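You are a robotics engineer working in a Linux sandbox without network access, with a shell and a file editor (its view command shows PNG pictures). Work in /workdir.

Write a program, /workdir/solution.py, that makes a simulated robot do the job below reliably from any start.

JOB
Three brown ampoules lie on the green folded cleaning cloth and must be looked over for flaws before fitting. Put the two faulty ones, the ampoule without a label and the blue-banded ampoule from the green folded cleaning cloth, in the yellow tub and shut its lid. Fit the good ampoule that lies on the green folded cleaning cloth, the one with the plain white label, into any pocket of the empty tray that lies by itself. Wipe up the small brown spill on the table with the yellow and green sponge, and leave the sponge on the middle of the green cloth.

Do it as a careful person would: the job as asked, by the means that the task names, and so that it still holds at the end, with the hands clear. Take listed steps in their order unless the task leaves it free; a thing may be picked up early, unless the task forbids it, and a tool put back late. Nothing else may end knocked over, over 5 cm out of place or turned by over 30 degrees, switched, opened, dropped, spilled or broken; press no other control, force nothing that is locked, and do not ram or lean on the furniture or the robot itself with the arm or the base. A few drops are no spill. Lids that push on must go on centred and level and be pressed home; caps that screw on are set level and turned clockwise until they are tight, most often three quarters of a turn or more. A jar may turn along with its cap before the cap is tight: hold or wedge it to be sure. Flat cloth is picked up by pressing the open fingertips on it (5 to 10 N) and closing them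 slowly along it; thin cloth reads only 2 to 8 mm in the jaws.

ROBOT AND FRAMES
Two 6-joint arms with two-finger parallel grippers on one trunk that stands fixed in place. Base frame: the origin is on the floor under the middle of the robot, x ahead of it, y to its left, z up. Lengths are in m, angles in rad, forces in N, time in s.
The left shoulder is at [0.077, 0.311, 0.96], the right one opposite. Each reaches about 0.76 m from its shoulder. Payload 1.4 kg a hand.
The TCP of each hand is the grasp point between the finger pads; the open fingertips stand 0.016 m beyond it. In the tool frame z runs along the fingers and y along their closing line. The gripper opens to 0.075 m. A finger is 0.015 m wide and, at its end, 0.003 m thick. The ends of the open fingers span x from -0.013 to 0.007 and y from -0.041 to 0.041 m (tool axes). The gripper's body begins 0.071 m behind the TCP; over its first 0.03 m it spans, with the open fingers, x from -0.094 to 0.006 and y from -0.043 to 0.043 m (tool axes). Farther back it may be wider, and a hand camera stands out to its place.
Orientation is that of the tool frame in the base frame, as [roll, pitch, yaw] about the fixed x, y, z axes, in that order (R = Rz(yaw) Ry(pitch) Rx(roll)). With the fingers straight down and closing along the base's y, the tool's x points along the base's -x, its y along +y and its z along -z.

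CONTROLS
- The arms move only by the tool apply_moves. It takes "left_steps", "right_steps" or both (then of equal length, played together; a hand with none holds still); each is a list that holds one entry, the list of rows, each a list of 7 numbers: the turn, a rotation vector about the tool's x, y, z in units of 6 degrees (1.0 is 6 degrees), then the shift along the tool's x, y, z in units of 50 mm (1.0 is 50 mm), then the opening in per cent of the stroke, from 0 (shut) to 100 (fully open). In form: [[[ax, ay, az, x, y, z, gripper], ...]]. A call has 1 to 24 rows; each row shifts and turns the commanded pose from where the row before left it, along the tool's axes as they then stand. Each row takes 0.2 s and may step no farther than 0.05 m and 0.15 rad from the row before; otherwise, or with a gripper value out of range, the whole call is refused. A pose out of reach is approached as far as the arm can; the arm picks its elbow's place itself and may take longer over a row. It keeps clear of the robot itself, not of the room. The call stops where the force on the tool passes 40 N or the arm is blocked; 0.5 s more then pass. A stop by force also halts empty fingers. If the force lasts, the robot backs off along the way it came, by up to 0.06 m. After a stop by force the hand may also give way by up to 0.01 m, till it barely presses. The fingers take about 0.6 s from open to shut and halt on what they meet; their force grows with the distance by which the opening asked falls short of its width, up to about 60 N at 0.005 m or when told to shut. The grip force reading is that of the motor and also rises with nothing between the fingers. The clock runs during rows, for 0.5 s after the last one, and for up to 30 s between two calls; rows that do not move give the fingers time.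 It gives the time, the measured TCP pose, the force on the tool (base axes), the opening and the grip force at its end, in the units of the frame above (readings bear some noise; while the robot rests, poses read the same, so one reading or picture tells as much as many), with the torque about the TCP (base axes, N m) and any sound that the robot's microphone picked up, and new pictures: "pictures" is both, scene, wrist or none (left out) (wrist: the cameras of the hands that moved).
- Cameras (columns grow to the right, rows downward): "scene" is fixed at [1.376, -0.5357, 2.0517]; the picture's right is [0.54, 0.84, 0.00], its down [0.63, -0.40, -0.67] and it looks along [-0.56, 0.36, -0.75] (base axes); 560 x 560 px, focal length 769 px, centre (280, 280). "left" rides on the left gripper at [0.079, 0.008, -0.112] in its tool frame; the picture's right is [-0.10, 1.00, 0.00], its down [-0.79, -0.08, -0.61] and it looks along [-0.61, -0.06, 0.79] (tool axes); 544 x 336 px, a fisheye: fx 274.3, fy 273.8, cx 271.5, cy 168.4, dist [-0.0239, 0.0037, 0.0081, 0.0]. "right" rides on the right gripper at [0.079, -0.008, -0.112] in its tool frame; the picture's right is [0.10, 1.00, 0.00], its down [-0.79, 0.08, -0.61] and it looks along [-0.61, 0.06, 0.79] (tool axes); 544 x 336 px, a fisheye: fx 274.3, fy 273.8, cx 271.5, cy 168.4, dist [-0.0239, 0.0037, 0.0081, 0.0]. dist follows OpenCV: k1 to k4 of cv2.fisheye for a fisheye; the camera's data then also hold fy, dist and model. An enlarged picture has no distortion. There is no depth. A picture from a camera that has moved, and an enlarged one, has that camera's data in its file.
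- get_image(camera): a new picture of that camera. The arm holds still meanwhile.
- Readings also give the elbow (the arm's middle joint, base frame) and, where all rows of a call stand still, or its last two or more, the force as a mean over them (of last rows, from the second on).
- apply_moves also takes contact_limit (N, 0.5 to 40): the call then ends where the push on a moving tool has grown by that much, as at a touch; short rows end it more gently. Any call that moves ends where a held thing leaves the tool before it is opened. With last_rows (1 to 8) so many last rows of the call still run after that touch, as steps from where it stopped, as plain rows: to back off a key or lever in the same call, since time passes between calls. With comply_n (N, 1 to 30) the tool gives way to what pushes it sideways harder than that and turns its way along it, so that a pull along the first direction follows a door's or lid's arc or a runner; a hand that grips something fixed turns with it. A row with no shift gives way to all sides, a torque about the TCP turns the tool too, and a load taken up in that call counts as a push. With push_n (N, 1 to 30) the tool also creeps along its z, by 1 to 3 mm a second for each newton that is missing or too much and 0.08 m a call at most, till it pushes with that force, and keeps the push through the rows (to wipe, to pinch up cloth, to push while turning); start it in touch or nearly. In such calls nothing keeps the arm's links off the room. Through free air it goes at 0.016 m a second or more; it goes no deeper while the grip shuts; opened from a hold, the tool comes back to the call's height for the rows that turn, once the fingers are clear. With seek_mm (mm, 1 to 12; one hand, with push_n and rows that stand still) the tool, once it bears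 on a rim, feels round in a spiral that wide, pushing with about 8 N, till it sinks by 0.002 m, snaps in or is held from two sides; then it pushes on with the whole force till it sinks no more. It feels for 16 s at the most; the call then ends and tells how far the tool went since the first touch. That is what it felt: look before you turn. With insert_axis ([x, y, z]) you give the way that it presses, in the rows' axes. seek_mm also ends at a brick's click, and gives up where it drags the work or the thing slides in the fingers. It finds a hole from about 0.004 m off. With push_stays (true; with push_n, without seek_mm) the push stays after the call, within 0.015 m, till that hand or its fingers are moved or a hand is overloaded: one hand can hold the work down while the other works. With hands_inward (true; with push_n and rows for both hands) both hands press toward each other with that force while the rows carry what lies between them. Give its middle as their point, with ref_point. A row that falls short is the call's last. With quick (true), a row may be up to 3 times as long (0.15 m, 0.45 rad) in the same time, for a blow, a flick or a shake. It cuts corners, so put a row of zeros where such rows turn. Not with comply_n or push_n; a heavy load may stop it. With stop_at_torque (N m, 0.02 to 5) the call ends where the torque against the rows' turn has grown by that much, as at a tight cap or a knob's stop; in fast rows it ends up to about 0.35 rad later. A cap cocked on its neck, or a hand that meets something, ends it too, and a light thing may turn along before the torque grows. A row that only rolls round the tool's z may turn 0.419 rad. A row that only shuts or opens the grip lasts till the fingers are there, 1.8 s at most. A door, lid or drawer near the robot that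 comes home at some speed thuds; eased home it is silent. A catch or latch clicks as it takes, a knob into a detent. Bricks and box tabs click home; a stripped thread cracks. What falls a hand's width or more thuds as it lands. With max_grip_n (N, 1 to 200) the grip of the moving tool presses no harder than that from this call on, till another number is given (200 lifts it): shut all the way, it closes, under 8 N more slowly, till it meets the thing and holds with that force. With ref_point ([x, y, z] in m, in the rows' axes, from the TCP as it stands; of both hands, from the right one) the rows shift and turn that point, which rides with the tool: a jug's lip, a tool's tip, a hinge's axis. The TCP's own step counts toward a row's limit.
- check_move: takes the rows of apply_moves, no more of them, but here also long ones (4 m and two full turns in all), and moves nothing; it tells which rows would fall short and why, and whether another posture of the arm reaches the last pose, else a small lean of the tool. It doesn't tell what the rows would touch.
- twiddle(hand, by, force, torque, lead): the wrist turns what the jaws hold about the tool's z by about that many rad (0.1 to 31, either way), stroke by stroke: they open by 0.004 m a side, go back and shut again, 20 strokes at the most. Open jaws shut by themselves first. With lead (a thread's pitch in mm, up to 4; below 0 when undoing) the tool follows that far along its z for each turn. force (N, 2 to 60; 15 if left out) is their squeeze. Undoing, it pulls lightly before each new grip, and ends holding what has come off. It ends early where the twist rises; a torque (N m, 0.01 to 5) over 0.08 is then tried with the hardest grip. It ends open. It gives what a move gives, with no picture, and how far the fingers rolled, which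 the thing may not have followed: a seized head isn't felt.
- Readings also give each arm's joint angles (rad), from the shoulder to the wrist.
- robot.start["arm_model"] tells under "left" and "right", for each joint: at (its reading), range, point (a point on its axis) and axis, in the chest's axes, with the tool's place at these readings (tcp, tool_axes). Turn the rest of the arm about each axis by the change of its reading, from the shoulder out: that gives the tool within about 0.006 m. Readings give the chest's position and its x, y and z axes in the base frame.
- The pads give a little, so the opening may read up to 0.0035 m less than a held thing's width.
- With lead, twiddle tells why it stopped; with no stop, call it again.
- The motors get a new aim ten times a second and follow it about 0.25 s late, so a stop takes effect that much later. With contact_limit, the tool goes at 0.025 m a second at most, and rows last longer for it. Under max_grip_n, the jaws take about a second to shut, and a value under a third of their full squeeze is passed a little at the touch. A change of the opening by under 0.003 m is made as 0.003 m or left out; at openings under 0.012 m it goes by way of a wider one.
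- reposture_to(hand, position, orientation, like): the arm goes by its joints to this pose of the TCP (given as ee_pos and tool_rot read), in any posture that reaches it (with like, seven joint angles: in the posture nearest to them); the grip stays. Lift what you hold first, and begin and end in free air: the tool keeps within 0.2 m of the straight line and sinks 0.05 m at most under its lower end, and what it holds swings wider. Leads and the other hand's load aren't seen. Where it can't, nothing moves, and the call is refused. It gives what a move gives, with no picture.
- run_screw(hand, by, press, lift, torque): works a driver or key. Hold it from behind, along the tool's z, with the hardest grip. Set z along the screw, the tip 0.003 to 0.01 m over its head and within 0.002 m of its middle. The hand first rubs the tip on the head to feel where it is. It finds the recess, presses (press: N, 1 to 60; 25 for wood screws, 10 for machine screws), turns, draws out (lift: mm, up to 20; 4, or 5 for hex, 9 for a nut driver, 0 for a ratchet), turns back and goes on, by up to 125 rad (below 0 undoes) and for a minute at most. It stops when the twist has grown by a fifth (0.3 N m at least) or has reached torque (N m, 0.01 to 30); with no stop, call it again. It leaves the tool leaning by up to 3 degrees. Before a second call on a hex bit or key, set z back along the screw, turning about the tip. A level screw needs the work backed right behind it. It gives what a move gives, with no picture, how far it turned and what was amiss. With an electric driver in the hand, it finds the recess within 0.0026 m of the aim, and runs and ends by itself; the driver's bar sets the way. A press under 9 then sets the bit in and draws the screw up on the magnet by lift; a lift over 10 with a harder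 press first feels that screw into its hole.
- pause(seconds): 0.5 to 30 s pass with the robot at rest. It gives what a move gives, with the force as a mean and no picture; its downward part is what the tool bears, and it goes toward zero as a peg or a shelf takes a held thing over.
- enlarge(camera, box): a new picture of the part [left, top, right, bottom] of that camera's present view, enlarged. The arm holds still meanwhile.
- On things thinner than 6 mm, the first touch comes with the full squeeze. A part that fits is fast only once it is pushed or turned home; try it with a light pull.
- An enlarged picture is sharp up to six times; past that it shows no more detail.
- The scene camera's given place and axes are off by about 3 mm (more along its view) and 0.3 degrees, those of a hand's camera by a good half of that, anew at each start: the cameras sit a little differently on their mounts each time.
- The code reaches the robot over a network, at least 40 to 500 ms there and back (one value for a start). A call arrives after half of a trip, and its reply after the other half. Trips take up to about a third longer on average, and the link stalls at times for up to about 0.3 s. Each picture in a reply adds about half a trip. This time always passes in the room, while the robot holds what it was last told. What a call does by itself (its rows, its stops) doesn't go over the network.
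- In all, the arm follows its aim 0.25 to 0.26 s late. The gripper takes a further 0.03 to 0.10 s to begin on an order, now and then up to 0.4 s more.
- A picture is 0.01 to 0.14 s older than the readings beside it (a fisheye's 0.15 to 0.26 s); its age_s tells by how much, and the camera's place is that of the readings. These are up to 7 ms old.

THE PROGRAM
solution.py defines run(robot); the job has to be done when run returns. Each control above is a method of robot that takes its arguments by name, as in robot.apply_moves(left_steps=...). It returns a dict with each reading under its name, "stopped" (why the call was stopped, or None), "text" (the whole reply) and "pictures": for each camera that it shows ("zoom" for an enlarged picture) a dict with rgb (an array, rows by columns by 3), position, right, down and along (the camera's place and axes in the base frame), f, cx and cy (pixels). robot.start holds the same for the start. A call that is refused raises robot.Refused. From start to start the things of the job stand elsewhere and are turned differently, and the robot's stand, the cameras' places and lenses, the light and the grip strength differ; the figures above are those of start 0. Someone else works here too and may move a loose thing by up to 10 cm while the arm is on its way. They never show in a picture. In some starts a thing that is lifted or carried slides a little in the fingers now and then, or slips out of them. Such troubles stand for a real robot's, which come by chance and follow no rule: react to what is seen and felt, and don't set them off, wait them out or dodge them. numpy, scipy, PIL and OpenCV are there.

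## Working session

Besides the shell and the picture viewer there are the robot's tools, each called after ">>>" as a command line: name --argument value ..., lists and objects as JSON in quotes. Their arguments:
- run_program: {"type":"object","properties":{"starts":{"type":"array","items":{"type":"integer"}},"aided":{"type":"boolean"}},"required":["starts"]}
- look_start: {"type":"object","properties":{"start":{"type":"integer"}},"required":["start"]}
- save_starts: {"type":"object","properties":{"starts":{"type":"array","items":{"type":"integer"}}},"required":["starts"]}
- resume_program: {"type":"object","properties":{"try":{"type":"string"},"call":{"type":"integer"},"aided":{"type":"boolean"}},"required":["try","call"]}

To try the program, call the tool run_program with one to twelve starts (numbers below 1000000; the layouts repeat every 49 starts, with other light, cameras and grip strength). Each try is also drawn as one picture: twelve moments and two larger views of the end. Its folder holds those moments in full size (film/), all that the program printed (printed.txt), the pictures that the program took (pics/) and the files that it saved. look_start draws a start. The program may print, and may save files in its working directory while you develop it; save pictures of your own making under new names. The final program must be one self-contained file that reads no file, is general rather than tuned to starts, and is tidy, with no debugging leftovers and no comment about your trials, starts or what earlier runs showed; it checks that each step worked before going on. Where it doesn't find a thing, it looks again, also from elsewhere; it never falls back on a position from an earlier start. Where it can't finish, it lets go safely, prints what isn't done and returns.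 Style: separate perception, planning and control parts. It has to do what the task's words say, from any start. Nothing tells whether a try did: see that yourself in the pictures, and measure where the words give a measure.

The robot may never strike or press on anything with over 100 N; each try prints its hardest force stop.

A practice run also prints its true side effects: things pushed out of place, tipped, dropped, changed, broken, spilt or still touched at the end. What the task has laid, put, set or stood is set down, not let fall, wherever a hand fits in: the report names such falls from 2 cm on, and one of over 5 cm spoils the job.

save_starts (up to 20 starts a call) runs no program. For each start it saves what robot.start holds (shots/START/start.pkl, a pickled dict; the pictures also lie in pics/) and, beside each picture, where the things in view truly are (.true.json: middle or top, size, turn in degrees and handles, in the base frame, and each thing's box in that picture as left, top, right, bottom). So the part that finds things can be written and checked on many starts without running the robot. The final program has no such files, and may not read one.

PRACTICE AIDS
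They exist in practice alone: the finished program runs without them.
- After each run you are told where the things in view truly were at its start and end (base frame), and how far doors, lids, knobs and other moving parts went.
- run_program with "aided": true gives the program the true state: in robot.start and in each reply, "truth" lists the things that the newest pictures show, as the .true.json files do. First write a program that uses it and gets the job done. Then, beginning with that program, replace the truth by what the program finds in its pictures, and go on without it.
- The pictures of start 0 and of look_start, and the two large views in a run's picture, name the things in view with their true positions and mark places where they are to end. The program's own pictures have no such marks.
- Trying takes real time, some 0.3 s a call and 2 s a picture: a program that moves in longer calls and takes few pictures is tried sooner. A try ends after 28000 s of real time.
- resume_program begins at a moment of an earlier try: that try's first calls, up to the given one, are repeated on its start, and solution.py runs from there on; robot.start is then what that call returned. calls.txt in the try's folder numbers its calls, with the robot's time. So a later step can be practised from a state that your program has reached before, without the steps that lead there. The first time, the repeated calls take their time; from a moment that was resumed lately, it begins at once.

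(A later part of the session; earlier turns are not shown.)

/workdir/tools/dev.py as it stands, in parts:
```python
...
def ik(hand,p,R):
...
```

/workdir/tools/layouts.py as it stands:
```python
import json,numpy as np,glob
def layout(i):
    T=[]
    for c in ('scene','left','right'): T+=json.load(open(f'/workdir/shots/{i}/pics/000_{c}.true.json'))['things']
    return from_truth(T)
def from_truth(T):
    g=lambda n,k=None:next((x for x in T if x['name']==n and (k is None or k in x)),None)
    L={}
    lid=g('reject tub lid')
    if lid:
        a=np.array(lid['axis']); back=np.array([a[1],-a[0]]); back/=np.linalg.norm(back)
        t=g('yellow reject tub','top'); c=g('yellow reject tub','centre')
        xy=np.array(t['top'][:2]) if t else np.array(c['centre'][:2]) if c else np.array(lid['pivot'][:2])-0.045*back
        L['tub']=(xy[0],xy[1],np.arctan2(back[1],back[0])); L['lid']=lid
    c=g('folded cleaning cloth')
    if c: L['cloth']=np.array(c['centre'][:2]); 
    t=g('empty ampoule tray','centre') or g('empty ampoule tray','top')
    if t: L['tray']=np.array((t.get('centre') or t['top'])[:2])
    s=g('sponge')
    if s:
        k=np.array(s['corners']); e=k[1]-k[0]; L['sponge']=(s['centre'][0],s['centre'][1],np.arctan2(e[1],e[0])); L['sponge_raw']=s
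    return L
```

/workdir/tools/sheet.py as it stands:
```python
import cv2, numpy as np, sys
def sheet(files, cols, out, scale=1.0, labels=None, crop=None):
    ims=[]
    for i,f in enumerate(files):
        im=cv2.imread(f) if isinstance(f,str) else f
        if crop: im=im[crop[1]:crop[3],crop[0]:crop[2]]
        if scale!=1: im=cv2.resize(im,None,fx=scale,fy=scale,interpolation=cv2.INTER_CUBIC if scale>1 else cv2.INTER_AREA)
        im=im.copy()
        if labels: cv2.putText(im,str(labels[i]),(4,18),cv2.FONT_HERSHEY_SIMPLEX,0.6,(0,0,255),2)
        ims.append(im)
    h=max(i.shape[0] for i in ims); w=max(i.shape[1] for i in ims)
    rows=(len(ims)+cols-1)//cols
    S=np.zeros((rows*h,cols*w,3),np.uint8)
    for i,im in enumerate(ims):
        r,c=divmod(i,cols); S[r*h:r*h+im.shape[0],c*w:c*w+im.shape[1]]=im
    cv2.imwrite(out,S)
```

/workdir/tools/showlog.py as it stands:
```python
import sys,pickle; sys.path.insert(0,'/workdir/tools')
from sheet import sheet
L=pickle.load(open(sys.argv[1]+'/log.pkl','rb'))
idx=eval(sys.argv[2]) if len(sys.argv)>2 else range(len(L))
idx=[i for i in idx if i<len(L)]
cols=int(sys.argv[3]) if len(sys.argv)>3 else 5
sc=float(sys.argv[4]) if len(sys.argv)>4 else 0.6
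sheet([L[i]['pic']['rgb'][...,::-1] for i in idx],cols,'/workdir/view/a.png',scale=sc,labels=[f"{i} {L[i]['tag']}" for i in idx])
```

```bash
cd /workdir; cat > /tmp/an.py <<'EOF'
import sys; sys.path.insert(0,'/workdir/tools')
from dev import *; import cv2
W=330;H=200
img=np.full((H*4,W*6,3),255,np.uint8)
for si,st in enumerate((12,5)):
    L=pickle.load(open(f'runs/008_start{st}/log.pkl','rb'))
    prev=None
    for i,e in enumerate(L):
        r=e['r']; qc=ik('left',e['cp'],e['cR']); qm=ik('left',r['left_ee_pos'],Rot.from_euler('xyz',r['left_tool_rot']).as_matrix())
        if qc is None or qm is None: prev=None; continue
        err=(qc-qm)*1000
        if prev is not None:
            dq=(qm-prev)*1000
            if st==12 and i<38: print(e['tag'].ljust(6),'cmd-meas',err.round(0).astype(int),'moved',dq.round(0).astype(int),'dz',round(1000*(r['left_ee_pos'][2]-e['cp'][2]),1),r['left_wrist_force'])
            for j in range(6):
                x=int(W/2+np.sign(dq[j])*np.sqrt(abs(dq[j]))*9); y=int(H/2-err[j]*3.5)
                row=si*2+(i>=len(L)//2)
                cv2.circle(img,(j*W+np.clip(x,0,W-1),row*H+np.clip(y,0,H-1)),2,{'big':(0,0,255),'small':(255,0,0)}.get(e['tag'],(0,160,0)),-1)
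        prev=qm
for row in range(4):
  for j in range(6):
    cv2.rectangle(img,(j*W,row*H),(j*W+W,row*H+H),(0,0,0),1)
    for v in(-20,-10,0,10,20): cv2.line(img,(j*W,int(row*H+H/2-v*3.5)),(j*W+W,int(row*H+H/2-v*3.5)),(200,200,200) if v else (90,90,90),1)
    cv2.line(img,(j*W+W//2,row*H),(j*W+W//2,row*H+H),(90,90,90),1)
cv2.imwrite('view/a.png',img)
EOF
python3 /tmp/an.py
```

```text
big    cmd-meas [-4 15 -6  0  9 -9] moved [ -57   32 -135   62   71  -94] dz 4.0 [-9.5, 2.3, -1.3]
pause  cmd-meas [-4 15 -6  0  9 -9] moved [ 0  0 -1  1  0  0] dz 4.1 [-4.4, 1.2, -1.4]
big    cmd-meas [ -2 -11  10 -13  -2   0] moved [ 110  -95  361 -224 -128  256] dz -1.5 [5.8, -0.8, -0.1]
pause  cmd-meas [ -2 -11   7 -11  -3   1] moved [ 0  0  3 -3  0 -1] dz -2.0 [4.2, -1.2, -0.9]
big    cmd-meas [ -2  -4 -15   5  -3  -4] moved [ -32  -96 -107  162  -53 -161] dz -5.4 [1.5, 0.9, -2.4]
pause  cmd-meas [ -2  -4 -14   4  -3  -4] moved [ 0  0 -1  0  0  0] dz -5.3 [0.4, 0.5, -2.3]
big    cmd-meas [ -3  11 -13   6   3   3] moved [-73  38 -82  55 155  80] dz 0.6 [-7.0, 2.3, -1.1]
big    cmd-meas [  3  11 -13   5  -3   5] moved [ 153  283 -192  -42 -111  148] dz 1.1 [-6.7, -0.3, 0.0]
big    cmd-meas [ 0  2  7 -4  3 -4] moved [-179   81  -81   85   62 -287] dz 2.5 [-3.4, 1.5, -0.8]
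big    cmd-meas [  8 -16   9  -6 -11   8] moved [ 183 -327  497 -330  -86  223] dz -3.4 [5.2, -1.2, -0.3]
big    cmd-meas [-2  7 -8  7 -4  8] moved [ -33  141 -481  496  -88  111] dz 0.7 [-7.7, 0.8, -2.1]
big    cmd-meas [ -2 -14   7  -4   5  -4] moved [ -10 -192  318 -424  176 -177] dz -3.6 [7.3, 0.7, 0.2]
big    cmd-meas [ -3  20 -24  12  -4  -3] moved [ -71  406 -512  459    5  -44] dz 2.2 [-6.8, 1.7, -1.3]
big    cmd-meas [ -4  -9  10 -10   5 -14] moved [   3 -231  495 -499   73  -80] dz -1.5 [6.2, -1.1, -1.6]
big    cmd-meas [ -8 -11   7  -4   8 -10] moved [ -74 -135  145  -16   46  -64] dz -2.2 [6.6, -1.5, -1.4]
big    cmd-meas [ 5  9 -1 -2  7  1] moved [  57  254 -613  559  117  174] dz 2.9 [-8.4, 0.9, -1.5]
big    cmd-meas [  4 -15   6  -3  -5  -7] moved [ 138  -75  316 -345 -290 -196] dz -4.2 [8.0, 0.2, -0.9]
big    cmd-meas [  1 -15  11  -7   6   8] moved [-114  -69   67    6   50  107] dz -3.0 [8.0, -0.2, -1.5]
z+1    cmd-meas [  1 -17   6  -1   6   8] moved [ 0 -1  1  0  0  0] dz -4.8 [2.4, 0.5, -0.4]
z+1    cmd-meas [  0 -16   1   5   6   7] moved [ 0 -4  0  2  0  0] dz -5.5 [2.3, -0.2, -2.3]
z+1    cmd-meas [  0 -18  -3   5   7   8] moved [ 1 -1 -1  7 -1 -1] dz -7.0 [-1.1, 0.2, -1.1]
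z+1    cmd-meas [ -3 -17  -8   6   7   6] moved [ 3 -4  0  6  0  2] dz -7.9 [3.1, -0.5, -2.2]
z+1    cmd-meas [ -2 -17  -7   3   7   4] moved [-1 -3 -6 11 -1  2] dz -7.6 [0.2, -0.6, -2.1]
z+1    cmd-meas [ -3 -17  -4   3   7   3] moved [ 1 -2 -7  7  0  1] dz -7.1 [4.4, -0.2, -2.3]
z+1    cmd-meas [ -3 -19  -3   2   8   3] moved [ 0 -1 -6  8  0  0] dz -7.6 [0.1, 0.4, -1.5]
z+1    cmd-meas [ -4 -15  -8   3   8   2] moved [ 1 -6  0  6  0  1] dz -7.5 [1.6, -0.7, -3.3]
z+1    cmd-meas [ -2 -18  -5   5   7   3] moved [-2  0 -8  6  0  0] dz -7.6 [-0.5, -0.3, -1.0]
z-1    cmd-meas [ -1 -16   1  -4   7   3] moved [-1  0 -1  1  0 -1] dz -5.4 [2.5, -0.4, -1.0]
z-1    cmd-meas [ -1 -10   5  -9   7   3] moved [ 0 -3  1 -2  0  0] dz -2.7 [4.4, -0.5, 0.3]
z-1    cmd-meas [ -2  -9   6 -10   6   4] moved [ 1  1  3 -7  1 -1] dz -1.7 [7.0, -1.0, 0.1]
z-1    cmd-meas [ -1  -6   6 -10   6   3] moved [-1  0  5 -7  0  1] dz -0.9 [2.2, -0.3, 0.6]
z-1    cmd-meas [-2 -3  6 -9  7  4] moved [ 1 -1  5 -8 -1 -1] dz 0.3 [0.9, -0.6, 0.1]
z-1    cmd-meas [ -2  -1   8 -10   7   4] moved [ 0  1  2 -6  0  0] dz 1.5 [1.5, 0.7, 1.6]
z-1    cmd-meas [-2  3  7 -9  7  3] moved [ 0 -1  6 -9  0  1] dz 2.6 [2.3, 0.1, 0.4]
z-1    cmd-meas [-2  4  6 -8  7  2] moved [ 1  1  5 -7  0  1] dz 3.0 [1.1, 0.6, 1.9]
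z-1    cmd-meas [ -3   6  10 -11   7   3] moved [ 0  1  0 -5  0 -1] dz 4.8 [-0.6, 1.1, 1.2]
small  cmd-meas [ 3 -2  4 -8 -3  2] moved [  8  -2  38 -34  -9   5] dz 0.2 [3.5, -0.9, 0.5]
```

View /workdir/view/a.png

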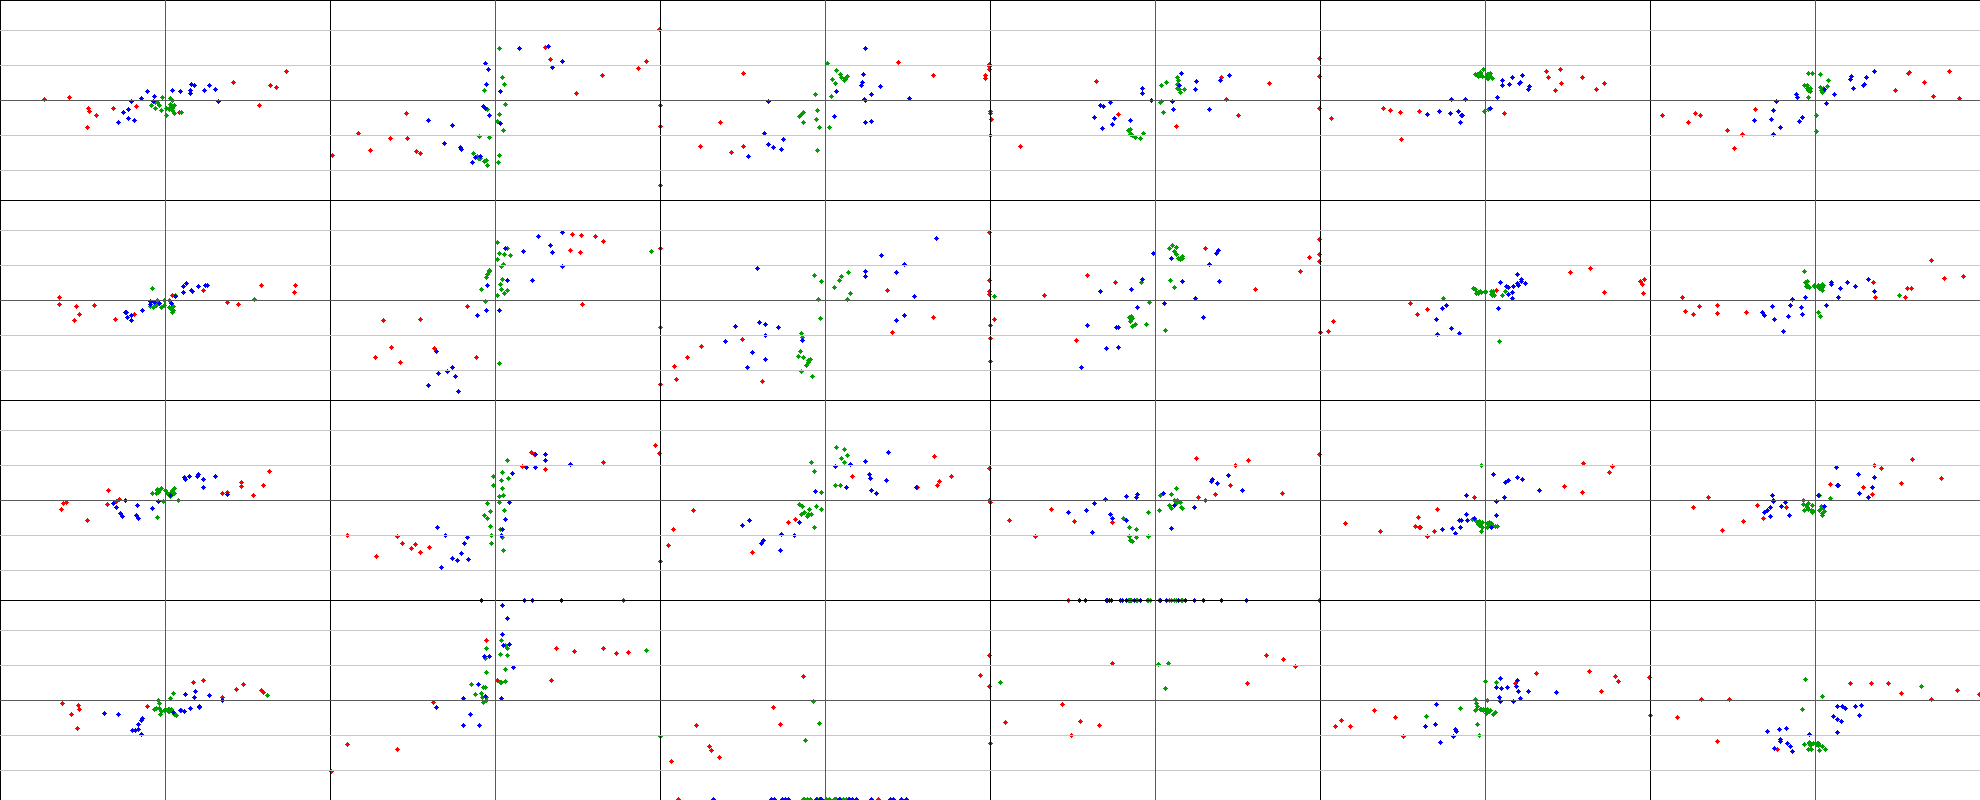

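```bash
cd /workdir; cat runs/008_start5/printed.txt | head; python3 - <<'EOF'
import sys; sys.path.insert(0,'/workdir/tools')
from dev import *
L=pickle.load(open(f'runs/008_start5/log.pkl','rb'))
for i,e in enumerate(L[57:78]):
    r=e['r']; qc=ik('left',e['cp'],e['cR'])
    print(e['tag'],r['time_s'],(np.array(r['left_ee_pos'])-e['cp']).round(4),None if qc is None else qc[2].round(2),r['left_joint angles'][3],r['stopped'],[ (k,v) for k,v in r.items() if not k.startswith(('left_','right_','chest','time','stopped')) and 'allow' not in k])
EOF
```

```text
repost 73.4 [-0.0007 -0.0001  0.0045] 1.34 1.353 None []
big 74.8 [ 0.0016 -0.0003  0.0062] 1.14 1.15 None []
pause 77.5 [0.0016 0.0002 0.0061] 1.14 1.148 None []
big 78.9 [ 0.001  -0.0006  0.0029] 1.12 1.119 None []
pause 81.7 [ 0.0011 -0.001   0.0031] 1.12 1.117 None []
big 83.4 [ 0.0001 -0.      0.0037] 0.96 0.979 None []
pause 86.2 [ 0.0006 -0.0001  0.0041] 0.96 0.974 None []
big 87.8 [ 0.0009 -0.0009  0.0049] 0.98 0.972 None []
big 89.7 [ 0.      0.001  -0.0072] 1.43 1.412 None []
big 91.0 [-0.0009 -0.0021  0.0029] 1.1 1.121 None []
big 92.5 [-0.0015 -0.0008 -0.0068] 1.43 1.422 None []
big 94.1 [-0.002   0.0005  0.0038] 1.39 1.398 None []
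big 95.6 [-0.0005 -0.0012  0.0052] 1.22 1.236 None []
big 97.0 [-0.001  -0.0037 -0.0058] 1.67 1.669 None []
big 98.5 [-0.0029 -0.0002  0.0022] 1.49 1.501 None []
big 100.1 [0.0038 0.0057 0.0067] None 0.412 None [('left hand out of reach, approached as far as the arm can', "row 4 (row 4: the arm can't take that pose from this posture; short by 0.004 m and 0.035 rad)")]
big 101.6 [-0.0018  0.0018 -0.0153] 1.59 1.625 None []
big 103.2 [-0.      0.0046 -0.    ] 1.29 1.358 None []
big 104.3 [-0.0015  0.0019 -0.0112] 1.34 1.395 None []
z+1 105.2 [-0.001   0.0021 -0.0107] 1.34 1.393 None []
z+1 106.2 [-0.0013  0.0027 -0.0117] 1.33 1.395 None []
```

```bash
mkdir -p /workdir/src; cd /workdir; cat > src/a_head.py <<'EOF'
"""Ampoule inspection job for a two-armed robot."""
from dataclasses import dataclass, replace

import cv2
import numpy as np
from scipy import ndimage, optimize
from scipy.spatial.transform import Rotation

EOF
cat > src/b_geometry.py <<'EOF'

# =============================================================================
# Geometry and kinematics
# =============================================================================

UP = np.array([0.0, 0.0, 1.0])
HANDS = ("left", "right")
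SHOULDER_AXIS = {"left": np.array([0.06, 0.3, 0.96]), "right": np.array([0.06, -0.3, 0.96])}
SHOULDER_OFFSET, UPPER_ARM, FOREARM, FOREARM_CRANK, WRIST_LINK = 0.02, 0.264, 0.2522, 0.2402, 0.0741
WRIST_IN_TOOL = np.array([-0.044, 0.0, -0.1662])
TIP_IN_TOOL = np.array([0.0, 0.0, 0.016])
STROKE = 0.075
JOINT_LOW = np.array([-2.0, -1.45, 0.36, -1.47, -1.45, -1.99])
JOINT_HIGH = np.array([2.0, 1.98, 2.72, 1.47, 1.45, 1.99])


def unit(v):
    v = np.asarray(v, float)
    return v / np.maximum(np.linalg.norm(v, axis=-1, keepdims=True), 1e-12)


def wrap(angle, period=2 * np.pi):
    return (angle + period / 2) % period - period / 2


def heading(yaw):
    yaw = np.asarray(yaw, float)
    return np.stack([np.cos(yaw), np.sin(yaw), np.zeros_like(yaw)], axis=-1)


def turn(rotvec):
    return Rotation.from_rotvec(rotvec).as_matrix()


def turn_of(matrix):
    return Rotation.from_matrix(matrix).as_rotvec()


def frame(position, rotation=np.eye(3)):
    """Homogeneous pose, or a stack of them."""
    position, rotation = np.asarray(position, float), np.asarray(rotation, float)
    pose = np.zeros(np.broadcast_shapes(position.shape[:-1], rotation.shape[:-2]) + (4, 4))
    pose[..., :3, :3], pose[..., :3, 3], pose[..., 3, 3] = rotation, position, 1.0
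    return pose


def carry(pose, points):
    """Points given in a pose's own axes, expressed in its parent's."""
    return np.asarray(points) @ np.swapaxes(pose[..., :3, :3], -1, -2) + (
        pose[..., None, :3, 3] if pose.ndim > 2 and np.ndim(points) > 1 else pose[..., :3, 3])


def shifted(pose, shift):
    moved = pose.copy()
    moved[..., :3, 3] += shift
    return moved


def tool_rotation(yaw, tilt, lean=0.0):
    """Fingers down, then tilted toward the heading `yaw` and leant to its left."""
    angles = np.stack(np.broadcast_arrays(yaw, np.negative(tilt), lean), axis=-1).astype(float)
    return Rotation.from_euler("ZYX", angles).as_matrix() @ np.diag([-1.0, 1.0, -1.0])


def tool_pose(point, rotation, in_tool=TIP_IN_TOOL):
    """The tool pose that brings a point of the tool (by default the fingertips) to `point`."""
    return frame(np.asarray(point) - rotation @ in_tool, rotation)


def tip_of(pose):
    return pose[..., :3, 3] + pose[..., :3, :3] @ TIP_IN_TOOL


def gap_between(a, b):
    """Distance and angle between two poses."""
    return np.linalg.norm(a[:3, 3] - b[:3, 3]), np.linalg.norm(turn_of(a[:3, :3].T @ b[:3, :3]))


def line_between(a, b, step, angle_step=0.11):
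    """Poses from a (left out) to b with the fingertips on a straight line."""
    start, end, twist = tip_of(a), tip_of(b), turn_of(a[:3, :3].T @ b[:3, :3])
    count = int(np.ceil(max(np.linalg.norm(end - start) / step, np.linalg.norm(twist) / angle_step, 1)))
    share = np.arange(1, count + 1)[:, None] / count
    return tool_pose(start + share * (end - start), a[:3, :3] @ turn(share * twist))


def solve_arm(hand, pose):
    """Joint angles (base, shoulder, elbow bend, wrist pitch, wrist yaw, roll) for tool poses."""
    x, z = pose[..., :3, 0], pose[..., :3, 2]
    wrist = pose[..., :3, 3] + pose[..., :3, :3] @ WRIST_IN_TOOL - SHOULDER_AXIS[hand]
    base = np.arctan2(wrist[..., 1], wrist[..., 0])
    out, side = heading(base), heading(base + np.pi / 2)
    sideways = np.sum(z * side, axis=-1)
    link = unit(z - sideways[..., None] * side)
    knuckle = wrist - WRIST_LINK * link
    reach, height = np.sum(knuckle * out, axis=-1) - SHOULDER_OFFSET, knuckle[..., 2]
    cosine = (reach ** 2 + height ** 2 - UPPER_ARM ** 2 - FOREARM ** 2) / (2 * UPPER_ARM * FOREARM)
    bend = np.arccos(np.clip(cosine, -1, 1))
    shoulder = np.arctan2(reach, height) - np.arctan2(FOREARM * np.sin(bend), UPPER_ARM + FOREARM * np.cos(bend))
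    pitch = np.arctan2(-link[..., 2], np.sum(link * out, axis=-1)) - (shoulder + bend + FOREARM_CRANK - np.pi / 2)
    across = np.cross(side, link)
    roll = np.arctan2(np.sum(x * np.cross(z, across), axis=-1), np.sum(x * across, axis=-1))
    return np.stack([base, shoulder, bend, wrap(pitch), np.arcsin(np.clip(sideways, -1, 1)), roll], axis=-1)


def arm_links(hand, joints):
    """Elbow, knuckle (wrist pitch joint), wrist yaw axis and tool pose for joint angles."""
    base, shoulder, bend, pitch, yaw, roll = np.moveaxis(np.asarray(joints)[..., None], -2, 0)
    out, side = heading(base[..., 0]), heading(base[..., 0] + np.pi / 2)
    elbow = SHOULDER_AXIS[hand] + (SHOULDER_OFFSET + UPPER_ARM * np.sin(shoulder)) * out
    elbow = elbow + UPPER_ARM * np.cos(shoulder) * UP
    knuckle = elbow + FOREARM * (np.sin(shoulder + bend) * out + np.cos(shoulder + bend) * UP)
    slope = shoulder + bend + FOREARM_CRANK - np.pi / 2 + pitch
    link = np.cos(slope) * out - np.sin(slope) * UP
    z, across = np.cos(yaw) * link + np.sin(yaw) * side, np.cross(side, link)
    x = np.cos(roll) * across + np.sin(roll) * np.cross(z, across)
    rotation = np.stack([x, np.cross(z, x), z], axis=-1)
    return elbow, knuckle, across, frame(knuckle + WRIST_LINK * link - rotation @ WRIST_IN_TOOL, rotation)


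def joint_margin(joints):
    """How far (rad) the joints stay inside their working ranges; negative when out of reach."""
    return np.minimum(joints - JOINT_LOW, JOINT_HIGH - joints).min(axis=-1)

EOF
cat > src/f_control.py <<'EOF'

# =============================================================================
# Control: moving the arms
# =============================================================================

JOINT_FRICTION = np.array([0.003, 0.013, 0.010, 0.006, 0.005, 0.005])   # rad of command lost to friction


class Arm:
    """One arm. Poses here are those that its motors read."""

    def __init__(self, link, hand):
        self.link, self.hand = link, hand
        self.aim = self.pose                 # the robot's commanded pose, tracked row by row
        self.aim_known = True
        self.width = self.opening            # commanded opening

    @property
    def pose(self):
        reading = self.link.reading
        return frame(reading[self.hand + "_ee_pos"],
                     Rotation.from_euler("xyz", reading[self.hand + "_tool_rot"]).as_matrix())

    @property
    def opening(self):
        return self.link.reading[self.hand + "_opening"]

    def _send(self, aims, **options):
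        """Play commanded poses as rows. Returns why the robot stopped, or None."""
        percent = float(np.clip(100 * self.width / STROKE, 0, 100))
        for first in range(0, len(aims), 24):
            batch, rows, last = aims[first:first + 24], [], self.aim
            for aim in batch:
                step = np.linalg.inv(last) @ aim
                rows.append([*(np.degrees(turn_of(step[:3, :3])) / 6).tolist(), *(step[:3, 3] / 0.05).tolist(), percent])
                last = aim
            reply = self.link.call("apply_moves", **{self.hand + "_steps": [rows]}, **options)
            trouble = reply["stopped"] or next((key for key in reply if "out of reach" in key), None)
            if trouble or "push_n" in options:
                self.aim, self.aim_known = self.pose, False
            else:
                self.aim = last
            if trouble:
                return trouble
        return None

    def follow(self, poses, **options):
        """Lead the tool through poses, aiming each joint beyond them by what friction will take."""
        start = now = solve_arm(self.hand, self.pose)
        slack = solve_arm(self.hand, self.aim) - now
        limit = np.clip(np.abs(slack), JOINT_FRICTION, 1.8 * JOINT_FRICTION)
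        low, high = np.where(slack < 0, -limit, -JOINT_FRICTION), np.where(slack > 0, limit, JOINT_FRICTION)
        aims, last = [], self.aim
        for joints in solve_arm(self.hand, np.asarray(poses)):
            slack = np.clip(slack + 8 * (joints - now), low, high)
            now = joints
            aims.extend(line_between(last, arm_links(self.hand, joints + slack)[3], 0.045, 0.14))
            last = aims[-1]
        known = self.aim_known
        trouble = self._send(aims, **options)
        if not known and not trouble and np.abs(now - start).max() > 0.1:
            here = solve_arm(self.hand, self.pose)
            self.aim, self.aim_known = arm_links(self.hand, here + slack)[3], True
        return trouble

    def move(self, target, step=0.03, **options):
        return self.follow(line_between(self.pose, target, step), **options)

    def settle(self, target, tolerance=0.001, step=0.02, tries=4):
        """Move, then correct until the fingertips read within the tolerance."""
        for _ in range(tries):
            trouble = self.move(target, step)
            if trouble or np.linalg.norm(tip_of(self.pose) - tip_of(target)) < tolerance:
                break
        return trouble

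    def grip(self, width, force=None):
        self.width = width
        self._send([self.aim], **({} if force is None else {"max_grip_n": force}))
        return self.opening


class Link:
    """The connection to the robot and its newest reading."""

    def __init__(self, robot):
        self.robot, self.reading = robot, dict(robot.start)

    def call(self, name, **arguments):
        reply = getattr(self.robot, name)(**arguments)
        if "left_ee_pos" in reply:
            self.reading = reply
        return reply

EOF
cat > tools/dev2.py <<'EOF'
import sys,pickle; sys.path.insert(0,'/workdir/tools')
from layouts import from_truth
np.set_printoptions(precision=4,suppress=True,linewidth=160)
rad=np.radians
class X:
    def __init__(s,robot):
        s.robot=robot; s.link=Link(robot); s.A={h:Arm(s.link,h) for h in HANDS}; s.log=[]
        s.scene=robot.get_image(camera='scene'); s.T=s.scene.get('truth'); s.scene=s.scene['pictures']['scene']
    def at(s,n): return np.array(next(x for x in s.T if x['name']==n and 'centre' in x)['centre'])
    def enl(s,cam,box,tag=None):
        r=s.robot.enlarge(camera=cam,box=[int(v) for v in box]); z=r['pictures']['zoom']
        s.log.append(dict(tag=tag,cam=cam,pic=z,read={k:v for k,v in s.link.reading.items() if k not in('pictures','text','truth')},truth=r.get('truth')))
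    def zoom(s,p,half,tag='s'):
        pic=s.scene; d=np.asarray(p)-pic['position']; z=d@pic['along']
        c=np.array([pic['cx']+pic['f']*(d@pic['right'])/z, pic['cy']+pic['f']*(d@pic['down'])/z]); hh=min(279,half*pic['f']/z)
        c=np.clip(c,hh,560-hh); s.enl('scene',[c[0]-hh,c[1]-hh,c[0]+hh,c[1]+hh],tag)
    def look(s,h,tag=None,half=130,cy=150): s.enl(h,[272-half,max(0,cy-half),272+half,max(0,cy-half)+2*half],tag)
    def truth(s,*names):
        T=s.robot.get_image(camera='scene')['truth']
        print('   truth',[(t['name'][:9],*[t[k] for k in('centre','yaw','tilt','now','foot_top_z') if k in t]) for t in T if t['name'] in names and 'centre' in t and t['centre'][1]<0.3 and t['centre'][0]<0.72])
    def tip(s,h,p,R,n=1,step=0.03,say=True,tol=0.001,**kw):
        a=s.A[h]; T=tool_pose(p,R); out=[]
        for k in range(n):
            tr=a.move(T,step,**kw); e=(tip_of(a.pose)-p)*1000; out.append(e.round(1).tolist())
            if tr or np.linalg.norm(e)<tol*1000: break
        if say: print('tip',np.asarray(p).round(3),out,s.link.reading[h+'_wrist_force'],tr or '',s.extra() or '')
    def extra(s): return [l[:150] for l in s.link.reading['text'].split('\n') if not l.startswith(('left_','right_','time_s','chest','stopped')) and 'joints allow' not in l]
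def run(robot):
    x=X(robot)
    try: go(x)
    finally: pickle.dump(x.log,open('log.pkl','wb'))
EOF
cat > /tmp/exp.py <<'EOF'
def go(x):
    L=from_truth(x.T); h='left'; A=x.A[h]
    x.tip('right',[0.28,-0.45,1.0],tool_rotation(0,0),say=False)
    tub=np.array([*L['tub'][:2],0])
    for name,rel in (('unlabelled ampoule',0.825),('blue-banded ampoule',0.758),('ampoule',0)):
        a=x.at(name)+[-0.008,0,0]; R=tool_rotation(0,rad(10))
        A.width=0.03
        x.tip(h,[a[0],a[1],0.88],R)
        x.tip(h,[a[0],a[1],0.76],R,n=3); x.look(h,'pre')
        for z in (0.745,0.74,0.735,0.73): x.tip(h,[a[0],a[1],z],R,step=0.005)
        x.look(h,'down',60,130)
        print('grip',A.grip(0,15),x.link.reading['left_grip_force'])
        x.tip(h,[a[0],a[1],0.80],R); x.look(h,'lifted',60,130); x.zoom(a+[0,0,0.05],0.04); x.truth(name)
        x.tip(h,[a[0],a[1],0.88],R)
        if not rel: break
        R=tool_rotation(rad(-46),rad(18))
        t=tub-0.011*heading(rad(-46))
        x.tip(h,[t[0],t[1],0.88],R,n=3); x.look(h,'tub',150)
        x.tip(h,[t[0],t[1],rel],R,n=2,step=0.01); x.truth(name)
        A.grip(0.018); print(x.extra()); x.look(h,'rel',150)
        x.tip(h,[t[0],t[1],0.88],R); x.truth(name,'yellow reject tub')
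    t=np.array([*L['tray'],0])+[-0.008,0.0065,0]
    x.tip(h,t+[0,0,0.88],R);x.tip(h,t+[0,0,0.76],R,n=3); x.look(h,'tray'); x.truth(name)
    x.tip(h,t+[0,0,0.74],R,n=3); x.look(h,'tray'); x.look(h,'tray',60,130); x.truth(name)
EOF
cat src/a_head.py src/b_geometry.py src/f_control.py tools/dev2.py /tmp/exp.py > solution.py; python3 -c "
exec(open('solution.py').read())
q=np.array([[.3,.5,1.2,.4,-.3,.8],[.1,.2,1.5,1.4,.3,-1.8]]); print(solve_arm('left',arm_links('left',q)[3])-q); print(solve_arm('left',arm_links('left',q[0])[3])); print(tool_rotation(0,0.3))
"
```

```text
[[ 0. -0.  0.  0.  0. -0.]
 [-0.  0.  0. -0. -0. -0.]]
[ 0.3  0.5  1.2  0.4 -0.3  0.8]
[[-0.9553  0.      0.2955]
 [ 0.      1.      0.    ]
 [-0.2955  0.     -0.9553]]
```

>>> run_program --starts '[12]' --aided true

```text
start 12: the program ran to its end; ended at 77 s after 84 calls; force stops 0; side effects: day ampoule is still touched; reject tub is still touched; sponge was laid on the spill, not wiped over it; picture: runs/009_start12/film.png
truly, at the start (base frame, m): unlabelled ampoule middle [0.446, 0.27, 0.745], turned -90.0 degrees; blue-banded ampoule middle [0.446, 0.22, 0.745], turned -90.0 degrees; reject tub lid middle [0.567, 0.068, 0.856], turned to 120.2 degrees (shut 0.0, open 125.0); ampoule middle [0.446, 0.165, 0.745], turned -90.0 degrees; empty ampoule tray top [0.39, 0.02, 0.721], turned -90.0 degrees; sponge middle [0.581, -0.228, 0.736]; folded cleaning cloth middle [0.44, 0.22, 0.73], turned -90.0 degrees; empty ampoule tray middle [0.39, 0.02, 0.723], turned -90.0 degrees; yellow reject tub middle [0.516, 0.018, 0.767], turned -46.0 degrees
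truly, at the end (base frame, m): unlabelled ampoule middle [0.534, 0.043, 0.728], turned -160.0 degrees; yellow reject tub top [0.518, 0.019, 0.723], turned -46.0 degrees; blue-banded ampoule middle [0.501, 0.022, 0.728], turned 20.0 degrees; reject tub lid middle [0.568, 0.068, 0.856], turned to 120.2 degrees (shut 0.0, open 125.0); ampoule middle [0.395, 0.034, 0.741], turned -90.0 degrees; empty ampoule tray top [0.39, 0.02, 0.721], turned -90.0 degrees; sponge middle [0.581, -0.228, 0.736]; folded cleaning cloth middle [0.442, 0.222, 0.73], turned -90.0 degrees; empty ampoule tray middle [0.39, 0.02, 0.723], turned -90.0 degrees; yellow reject tub middle [0.517, 0.018, 0.767], turned -46.0 degrees; carton side panel middle [0.703, -0.023, 0.721], turned to 86.0 degrees (shut 86.0, open 0.0); carton front panel middle [0.728, -0.021, 0.722], turned to 86.0 degrees (shut 86.0, open 0.0); carton end flap middle [0.739, 0.063, 0.721], turned to 90.0 degrees (shut 0.0, open 92.0); empty ampoule tray middle [0.735, 0.19, 0.744], turned -93.0 degrees; empty ampoule tray middle [0.735, 0.19, 0.737], turned -93.0 degrees; empty ampoule tray middle [0.735, 0.19, 0.73], turned -93.0 degrees
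truly, parts that move: reject tub lid turns from 0 (shut) to 125 (open) degrees: 120.2 at the start, 120.2 to 120.2 on the way, 120.2 at the end; carton side panel turns from 86 (shut) to 0 (open) degrees: 1.2 at the start, 1.2 to 86 on the way, 86 at the end; carton side panel turns from 86 (shut) to 0 (open) degrees: 86 at the start, 86 to 86 on the way, 86 at the end; carton front panel turns from 86 (shut) to 0 (open) degrees: 86 at the start, 86 to 86 on the way, 86 at the end; carton end flap turns from 0 (shut) to 92 (open) degrees: 90 at the start, 90 to 90 on the way, 90 at the end; carton side panel turns from 86 (shut) to 0 (open) degrees: 86 at the start, 86 to 86 on the way, 86 at the end
-0.3, -4.8], [-0.1, -0.8, 0.1]] [4.0, -0.7, 1.1]  
   truth [('unlabelle', [0.514, 0.024, 0.829], -125.0, 54, [0.818, 0.839])]
['heard: thud']
tip [0.508 0.026 0.88 ] [[0.6, -0.3, 1.0]] [-11.2, 7.3, -2.6]  
   truth [('unlabelle', [0.513, 0.035, 0.728], -161.0, 91, [0.723, 0.734]), ('yellow re', [0.516, 0.018, 0.767], -46.0, 0, [0.72, 0.815])]
tip [0.438 0.22  0.88 ] [[-1.0, 1.6, -3.2]] [0.9, -0.4, -0.8]  
tip [0.438 0.22  0.76 ] [[-1.7, -1.0, 0.4], [-3.1, -0.0, -1.8], [-0.2, 0.3, 0.3]] [-1.9, 0.0, -0.5]  
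tip [0.438 0.22  0.745] [[-3.0, -0.5, -1.3]] [0.6, 0.6, 2.5]  
tip [0.438 0.22  0.74 ] [[-1.1, 0.1, 1.4]] [-6.4, 1.3, 3.0]  
tip [0.438 0.22  0.735] [[-0.8, 0.0, 5.9]] [-0.8, 0.3, 6.3]  
tip [0.438 0.22  0.73 ] [[-0.7, 0.3, 10.0]] [1.8, -1.0, 12.0]  
grip 0.0095 25.0
tip [0.438 0.22  0.8  ] [[-0.1, -0.5, -0.2]] [-0.3, -0.8, -2.4]  
   truth [('blue-band', [0.446, 0.222, 0.803], -88.0, 48, [0.796, 0.811])]
tip [0.438 0.22  0.88 ] [[3.1, -0.4, 2.2]] [-1.2, -0.1, -2.0]  
tip [0.508 0.026 0.88 ] [[1.2, 1.4, 1.6], [-1.9, 2.7, -5.8], [-0.5, 0.4, 3.5]] [6.9, -3.0, 1.3]  
tip [0.508 0.026 0.758] [[-0.5, -2.3, -1.1], [-0.4, 1.9, -3.7]] [1.7, -0.7, -1.2]  
   truth [('blue-band', [0.513, 0.027, 0.756], -128.0, 47, [0.746, 0.766])]
[]
tip [0.508 0.026 0.88 ] [[1.0, -1.6, 0.8]] [-3.9, 1.5, -0.6]  
   truth [('blue-band', [0.501, 0.022, 0.728], 20.0, 162, [0.722, 0.735]), ('yellow re', [0.516, 0.018, 0.767], -46.0, 0, [0.72, 0.815])]
tip [0.438 0.165 0.88 ] [[-2.3, 0.2, -1.9]] [6.4, -2.5, 0.6]  
tip [0.438 0.165 0.76 ] [[-4.1, 0.5, -2.8], [-3.6, 0.2, -2.0], [2.4, -0.8, 1.5]] [-5.1, 1.2, -0.3]  
tip [0.438 0.165 0.745] [[-2.4, 0.8, -3.0]] [-1.0, -0.9, 2.8]  
tip [0.438 0.165 0.74 ] [[-2.7, -0.5, 1.6]] [-8.3, 2.7, 3.7]  
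tip [0.438 0.165 0.735] [[-2.2, 1.4, 5.9]] [1.5, -0.7, 6.6]  
tip [0.438 0.165 0.73 ] [[-2.9, -0.7, 10.1]] [-0.9, -0.3, 12.1]  
grip 0.0094 23.8
tip [0.438 0.165 0.8  ] [[-0.2, 1.3, 0.9]] [-0.4, -0.1, -3.0]  
   truth [('ampoule', [0.449, 0.169, 0.804], -91.0, 67, [0.796, 0.811])]
tip [0.438 0.165 0.88 ] [[-0.8, -0.4, -1.0]] [-0.1, 0.4, -4.3]  
tip [0.382 0.026 0.88 ] [[0.4, -1.5, -1.0]] [-7.3, 5.4, -1.8]  
tip [0.382 0.026 0.76 ] [[-1.4, -0.0, -2.5], [-1.3, -0.1, -2.8], [-1.2, 0.0, -2.1]] [3.0, -3.5, -1.9]  
   truth [('ampoule', [0.394, 0.034, 0.76], -91.0, 68, [0.753, 0.767])]
tip [0.382 0.026 0.74 ] [[-3.0, 0.7, -1.3], [-1.3, 1.1, -1.0], [-0.4, 0.6, -0.9]] [5.3, -4.9, -1.7]  
   truth [('ampoule', [0.395, 0.034, 0.741], -90.0, 67, [0.734, 0.748])]
```

```bash
cd /workdir; head -14 runs/009_start12/printed.txt; python3 tools/showlog.py runs/009_start12 "[1,2,3,5,8,9,11,14,15,16,17,18]" 6 0.55
```

```text
tip [0.438 0.27  0.88 ] [[-1.7, -0.9, 1.1]] [-7.6, 0.4, -0.5]  
tip [0.438 0.27  0.76 ] [[-1.7, 3.1, -1.4], [-3.1, 0.9, -2.0], [3.5, 0.8, 2.0]] [4.1, 0.2, -2.4]  
tip [0.438 0.27  0.745] [[-1.3, -0.2, -1.5]] [-0.2, 0.9, 1.4]  
tip [0.438 0.27  0.74 ] [[-0.7, 0.4, 1.0]] [-5.3, 0.3, 3.5]  
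tip [0.438 0.27  0.735] [[-1.3, -0.6, 5.5]] [-1.2, -0.3, 7.0]  
tip [0.438 0.27  0.73 ] [[-1.2, -0.3, 9.8]] [-4.2, 0.4, 12.3]  
grip 0.0095 26.9
tip [0.438 0.27  0.8  ] [[-0.6, 0.2, 0.0]] [-3.0, -0.6, -2.6]  
   truth [('unlabelle', [0.446, 0.271, 0.805], -89.0, 54, [0.797, 0.812])]
tip [0.438 0.27  0.88 ] [[1.6, 3.0, 1.6]] [0.9, 0.2, -2.1]  
tip [0.508 0.026 0.88 ] [[0.2, -2.1, 2.4], [-0.4, -0.2, -1.6], [0.3, 0.6, -1.3]] [10.0, -5.7, 2.3]  
tip [0.508 0.026 0.825] [[-4.4, -0.3, -4.8], [-0.1, -0.8, 0.1]] [4.0, -0.7, 1.1]  
   truth [('unlabelle', [0.514, 0.024, 0.829], -125.0, 54, [0.818, 0.839])]
['heard: thud']
```

View /workdir/view/a.png

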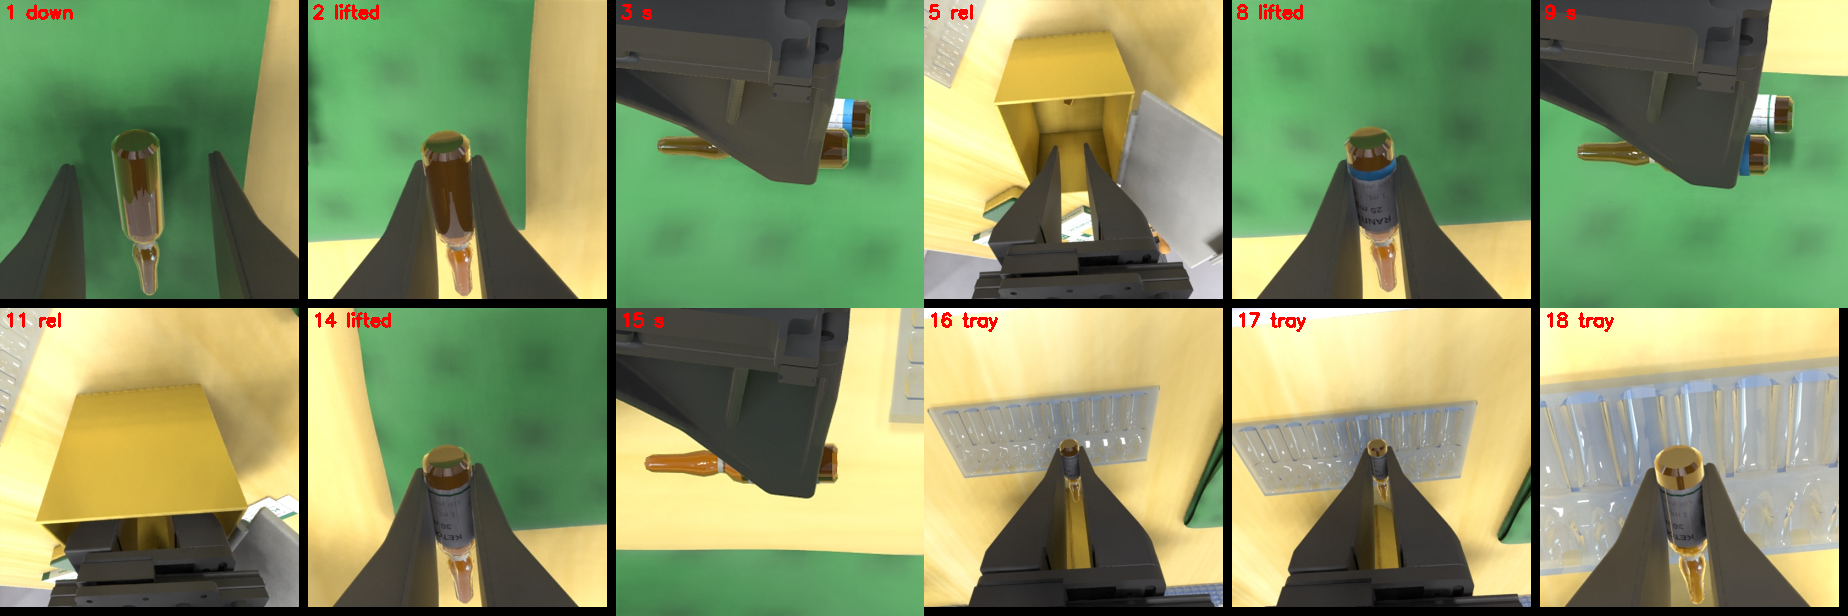

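```bash
cd /workdir; cat > /tmp/exp.py <<'EOF'
def true_of(x,name):
    T=x.robot.get_image(camera='scene')['truth']+x.robot.get_image(camera='left')['truth']
    return next((t for t in T if t['name']==name and 'centre' in t and t['centre'][0]<0.72 and t['centre'][1]<0.3),None)
def go(x):
    L=from_truth(x.T); h='left'; A=x.A[h]
    x.tip('right',[0.28,-0.45,1.0],tool_rotation(0,0),say=False)
    for name,off in (('ampoule',[0,0.0065]),('unlabelled ampoule',[0.003,0.0325+0.002]),('blue-banded ampoule',[-0.003,-0.0325-0.003])):
        a=x.at(name)+[-0.010,0,0]; R=tool_rotation(0,rad(10))
        A.width=0.03
        x.tip(h,[a[0],a[1],0.82],R,say=False)
        x.tip(h,[a[0],a[1],0.76],R,n=2,say=False)
        x.tip(h,[a[0],a[1],0.738],R,step=0.005)
        print('grip',A.grip(0,15),x.link.reading['left_grip_force'])
        x.tip(h,[a[0],a[1],0.80],R,say=False)
        goal=np.array([*(L['tray']+off),0]); t=goal+[-0.01,0,0]
        x.tip(h,t+[0,0,0.80],R,say=False);x.tip(h,t+[0,0,0.74],R,n=2)
        for z in (0.736,0.732,0.728,0.724):
            o=true_of(x,name); print('  ',o['centre'],o['yaw'],o['foot_top_z'])
            e=goal-o['centre']; t=tip_of(A.pose)+e; t[2]=0
            x.tip(h,t+[0,0,z],R,step=0.005)
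        o=true_of(x,name); print('  at release',o['centre'],o['yaw'],o['foot_top_z'],'goal',goal)
        x.look(h,'rel',60,130)
        A.grip(0.018); print(x.extra())
        x.tip(h,t+[0,0,0.76],R,step=0.01); o=true_of(x,name); print('  released',o['centre'],o['yaw'],o['foot_top_z']); x.look(h,'after',60,100); x.zoom(goal+[0,0,0.727],0.04)
        A.grip(0.0)
        x.tip(h,t+[-0.002,0,0.74],R,n=2)
        for z in (0.73,0.725,0.72,0.715,0.71): x.tip(h,t+[-0.002,0,z],R,step=0.005)
        x.tip(h,t+[0,0,0.78],R,step=0.01); o=true_of(x,name); print('  pressed',o['centre'],o['yaw'],o['foot_top_z']); x.zoom(goal+[0,0,0.727],0.04); x.truth('empty ampoule tray')
    x.tip(h,[0.35,0.3,0.95],R,say=False); x.zoom(np.array([*L['tray'],0.727]),0.08)
    # lid, with the right hand
    h='right'; A=x.A[h]; A.width=0
    lid=L['lid']; piv=np.array(lid['pivot']); back=heading(L['tub'][2]); print(lid)
    R=tool_rotation(rad(20),rad(45))
    def on(a,r,off): a=rad(a); return piv+r*(-np.cos(a)*back+np.sin(a)*UP)+off*(np.sin(a)*back+np.cos(a)*UP)
    x.tip(h,[0.5,-0.1,0.98],R); p=on(120,0.075,0.02); x.tip(h,[p[0],p[1],0.96],R); x.tip(h,p,R); x.zoom(piv,0.12)
    for a in (120,110,100,90,75,60,45,30,15,5,0,-3,-6,-10):
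        x.tip(h,on(a,0.075,0.004),R,step=0.008); x.truth('reject tub lid','yellow reject tub')
        if a in(75,30,-10): x.zoom(piv,0.12)
    x.tip(h,on(0,0.075,0.1),R);x.tip(h,[0.4,-0.3,0.98],R); x.truth('reject tub lid','yellow reject tub'); x.zoom(piv-0.04*back-0.02*UP,0.08)
EOF
cat src/a_head.py src/b_geometry.py src/f_control.py tools/dev2.py /tmp/exp.py > solution.py
```

```text
(no output)
```

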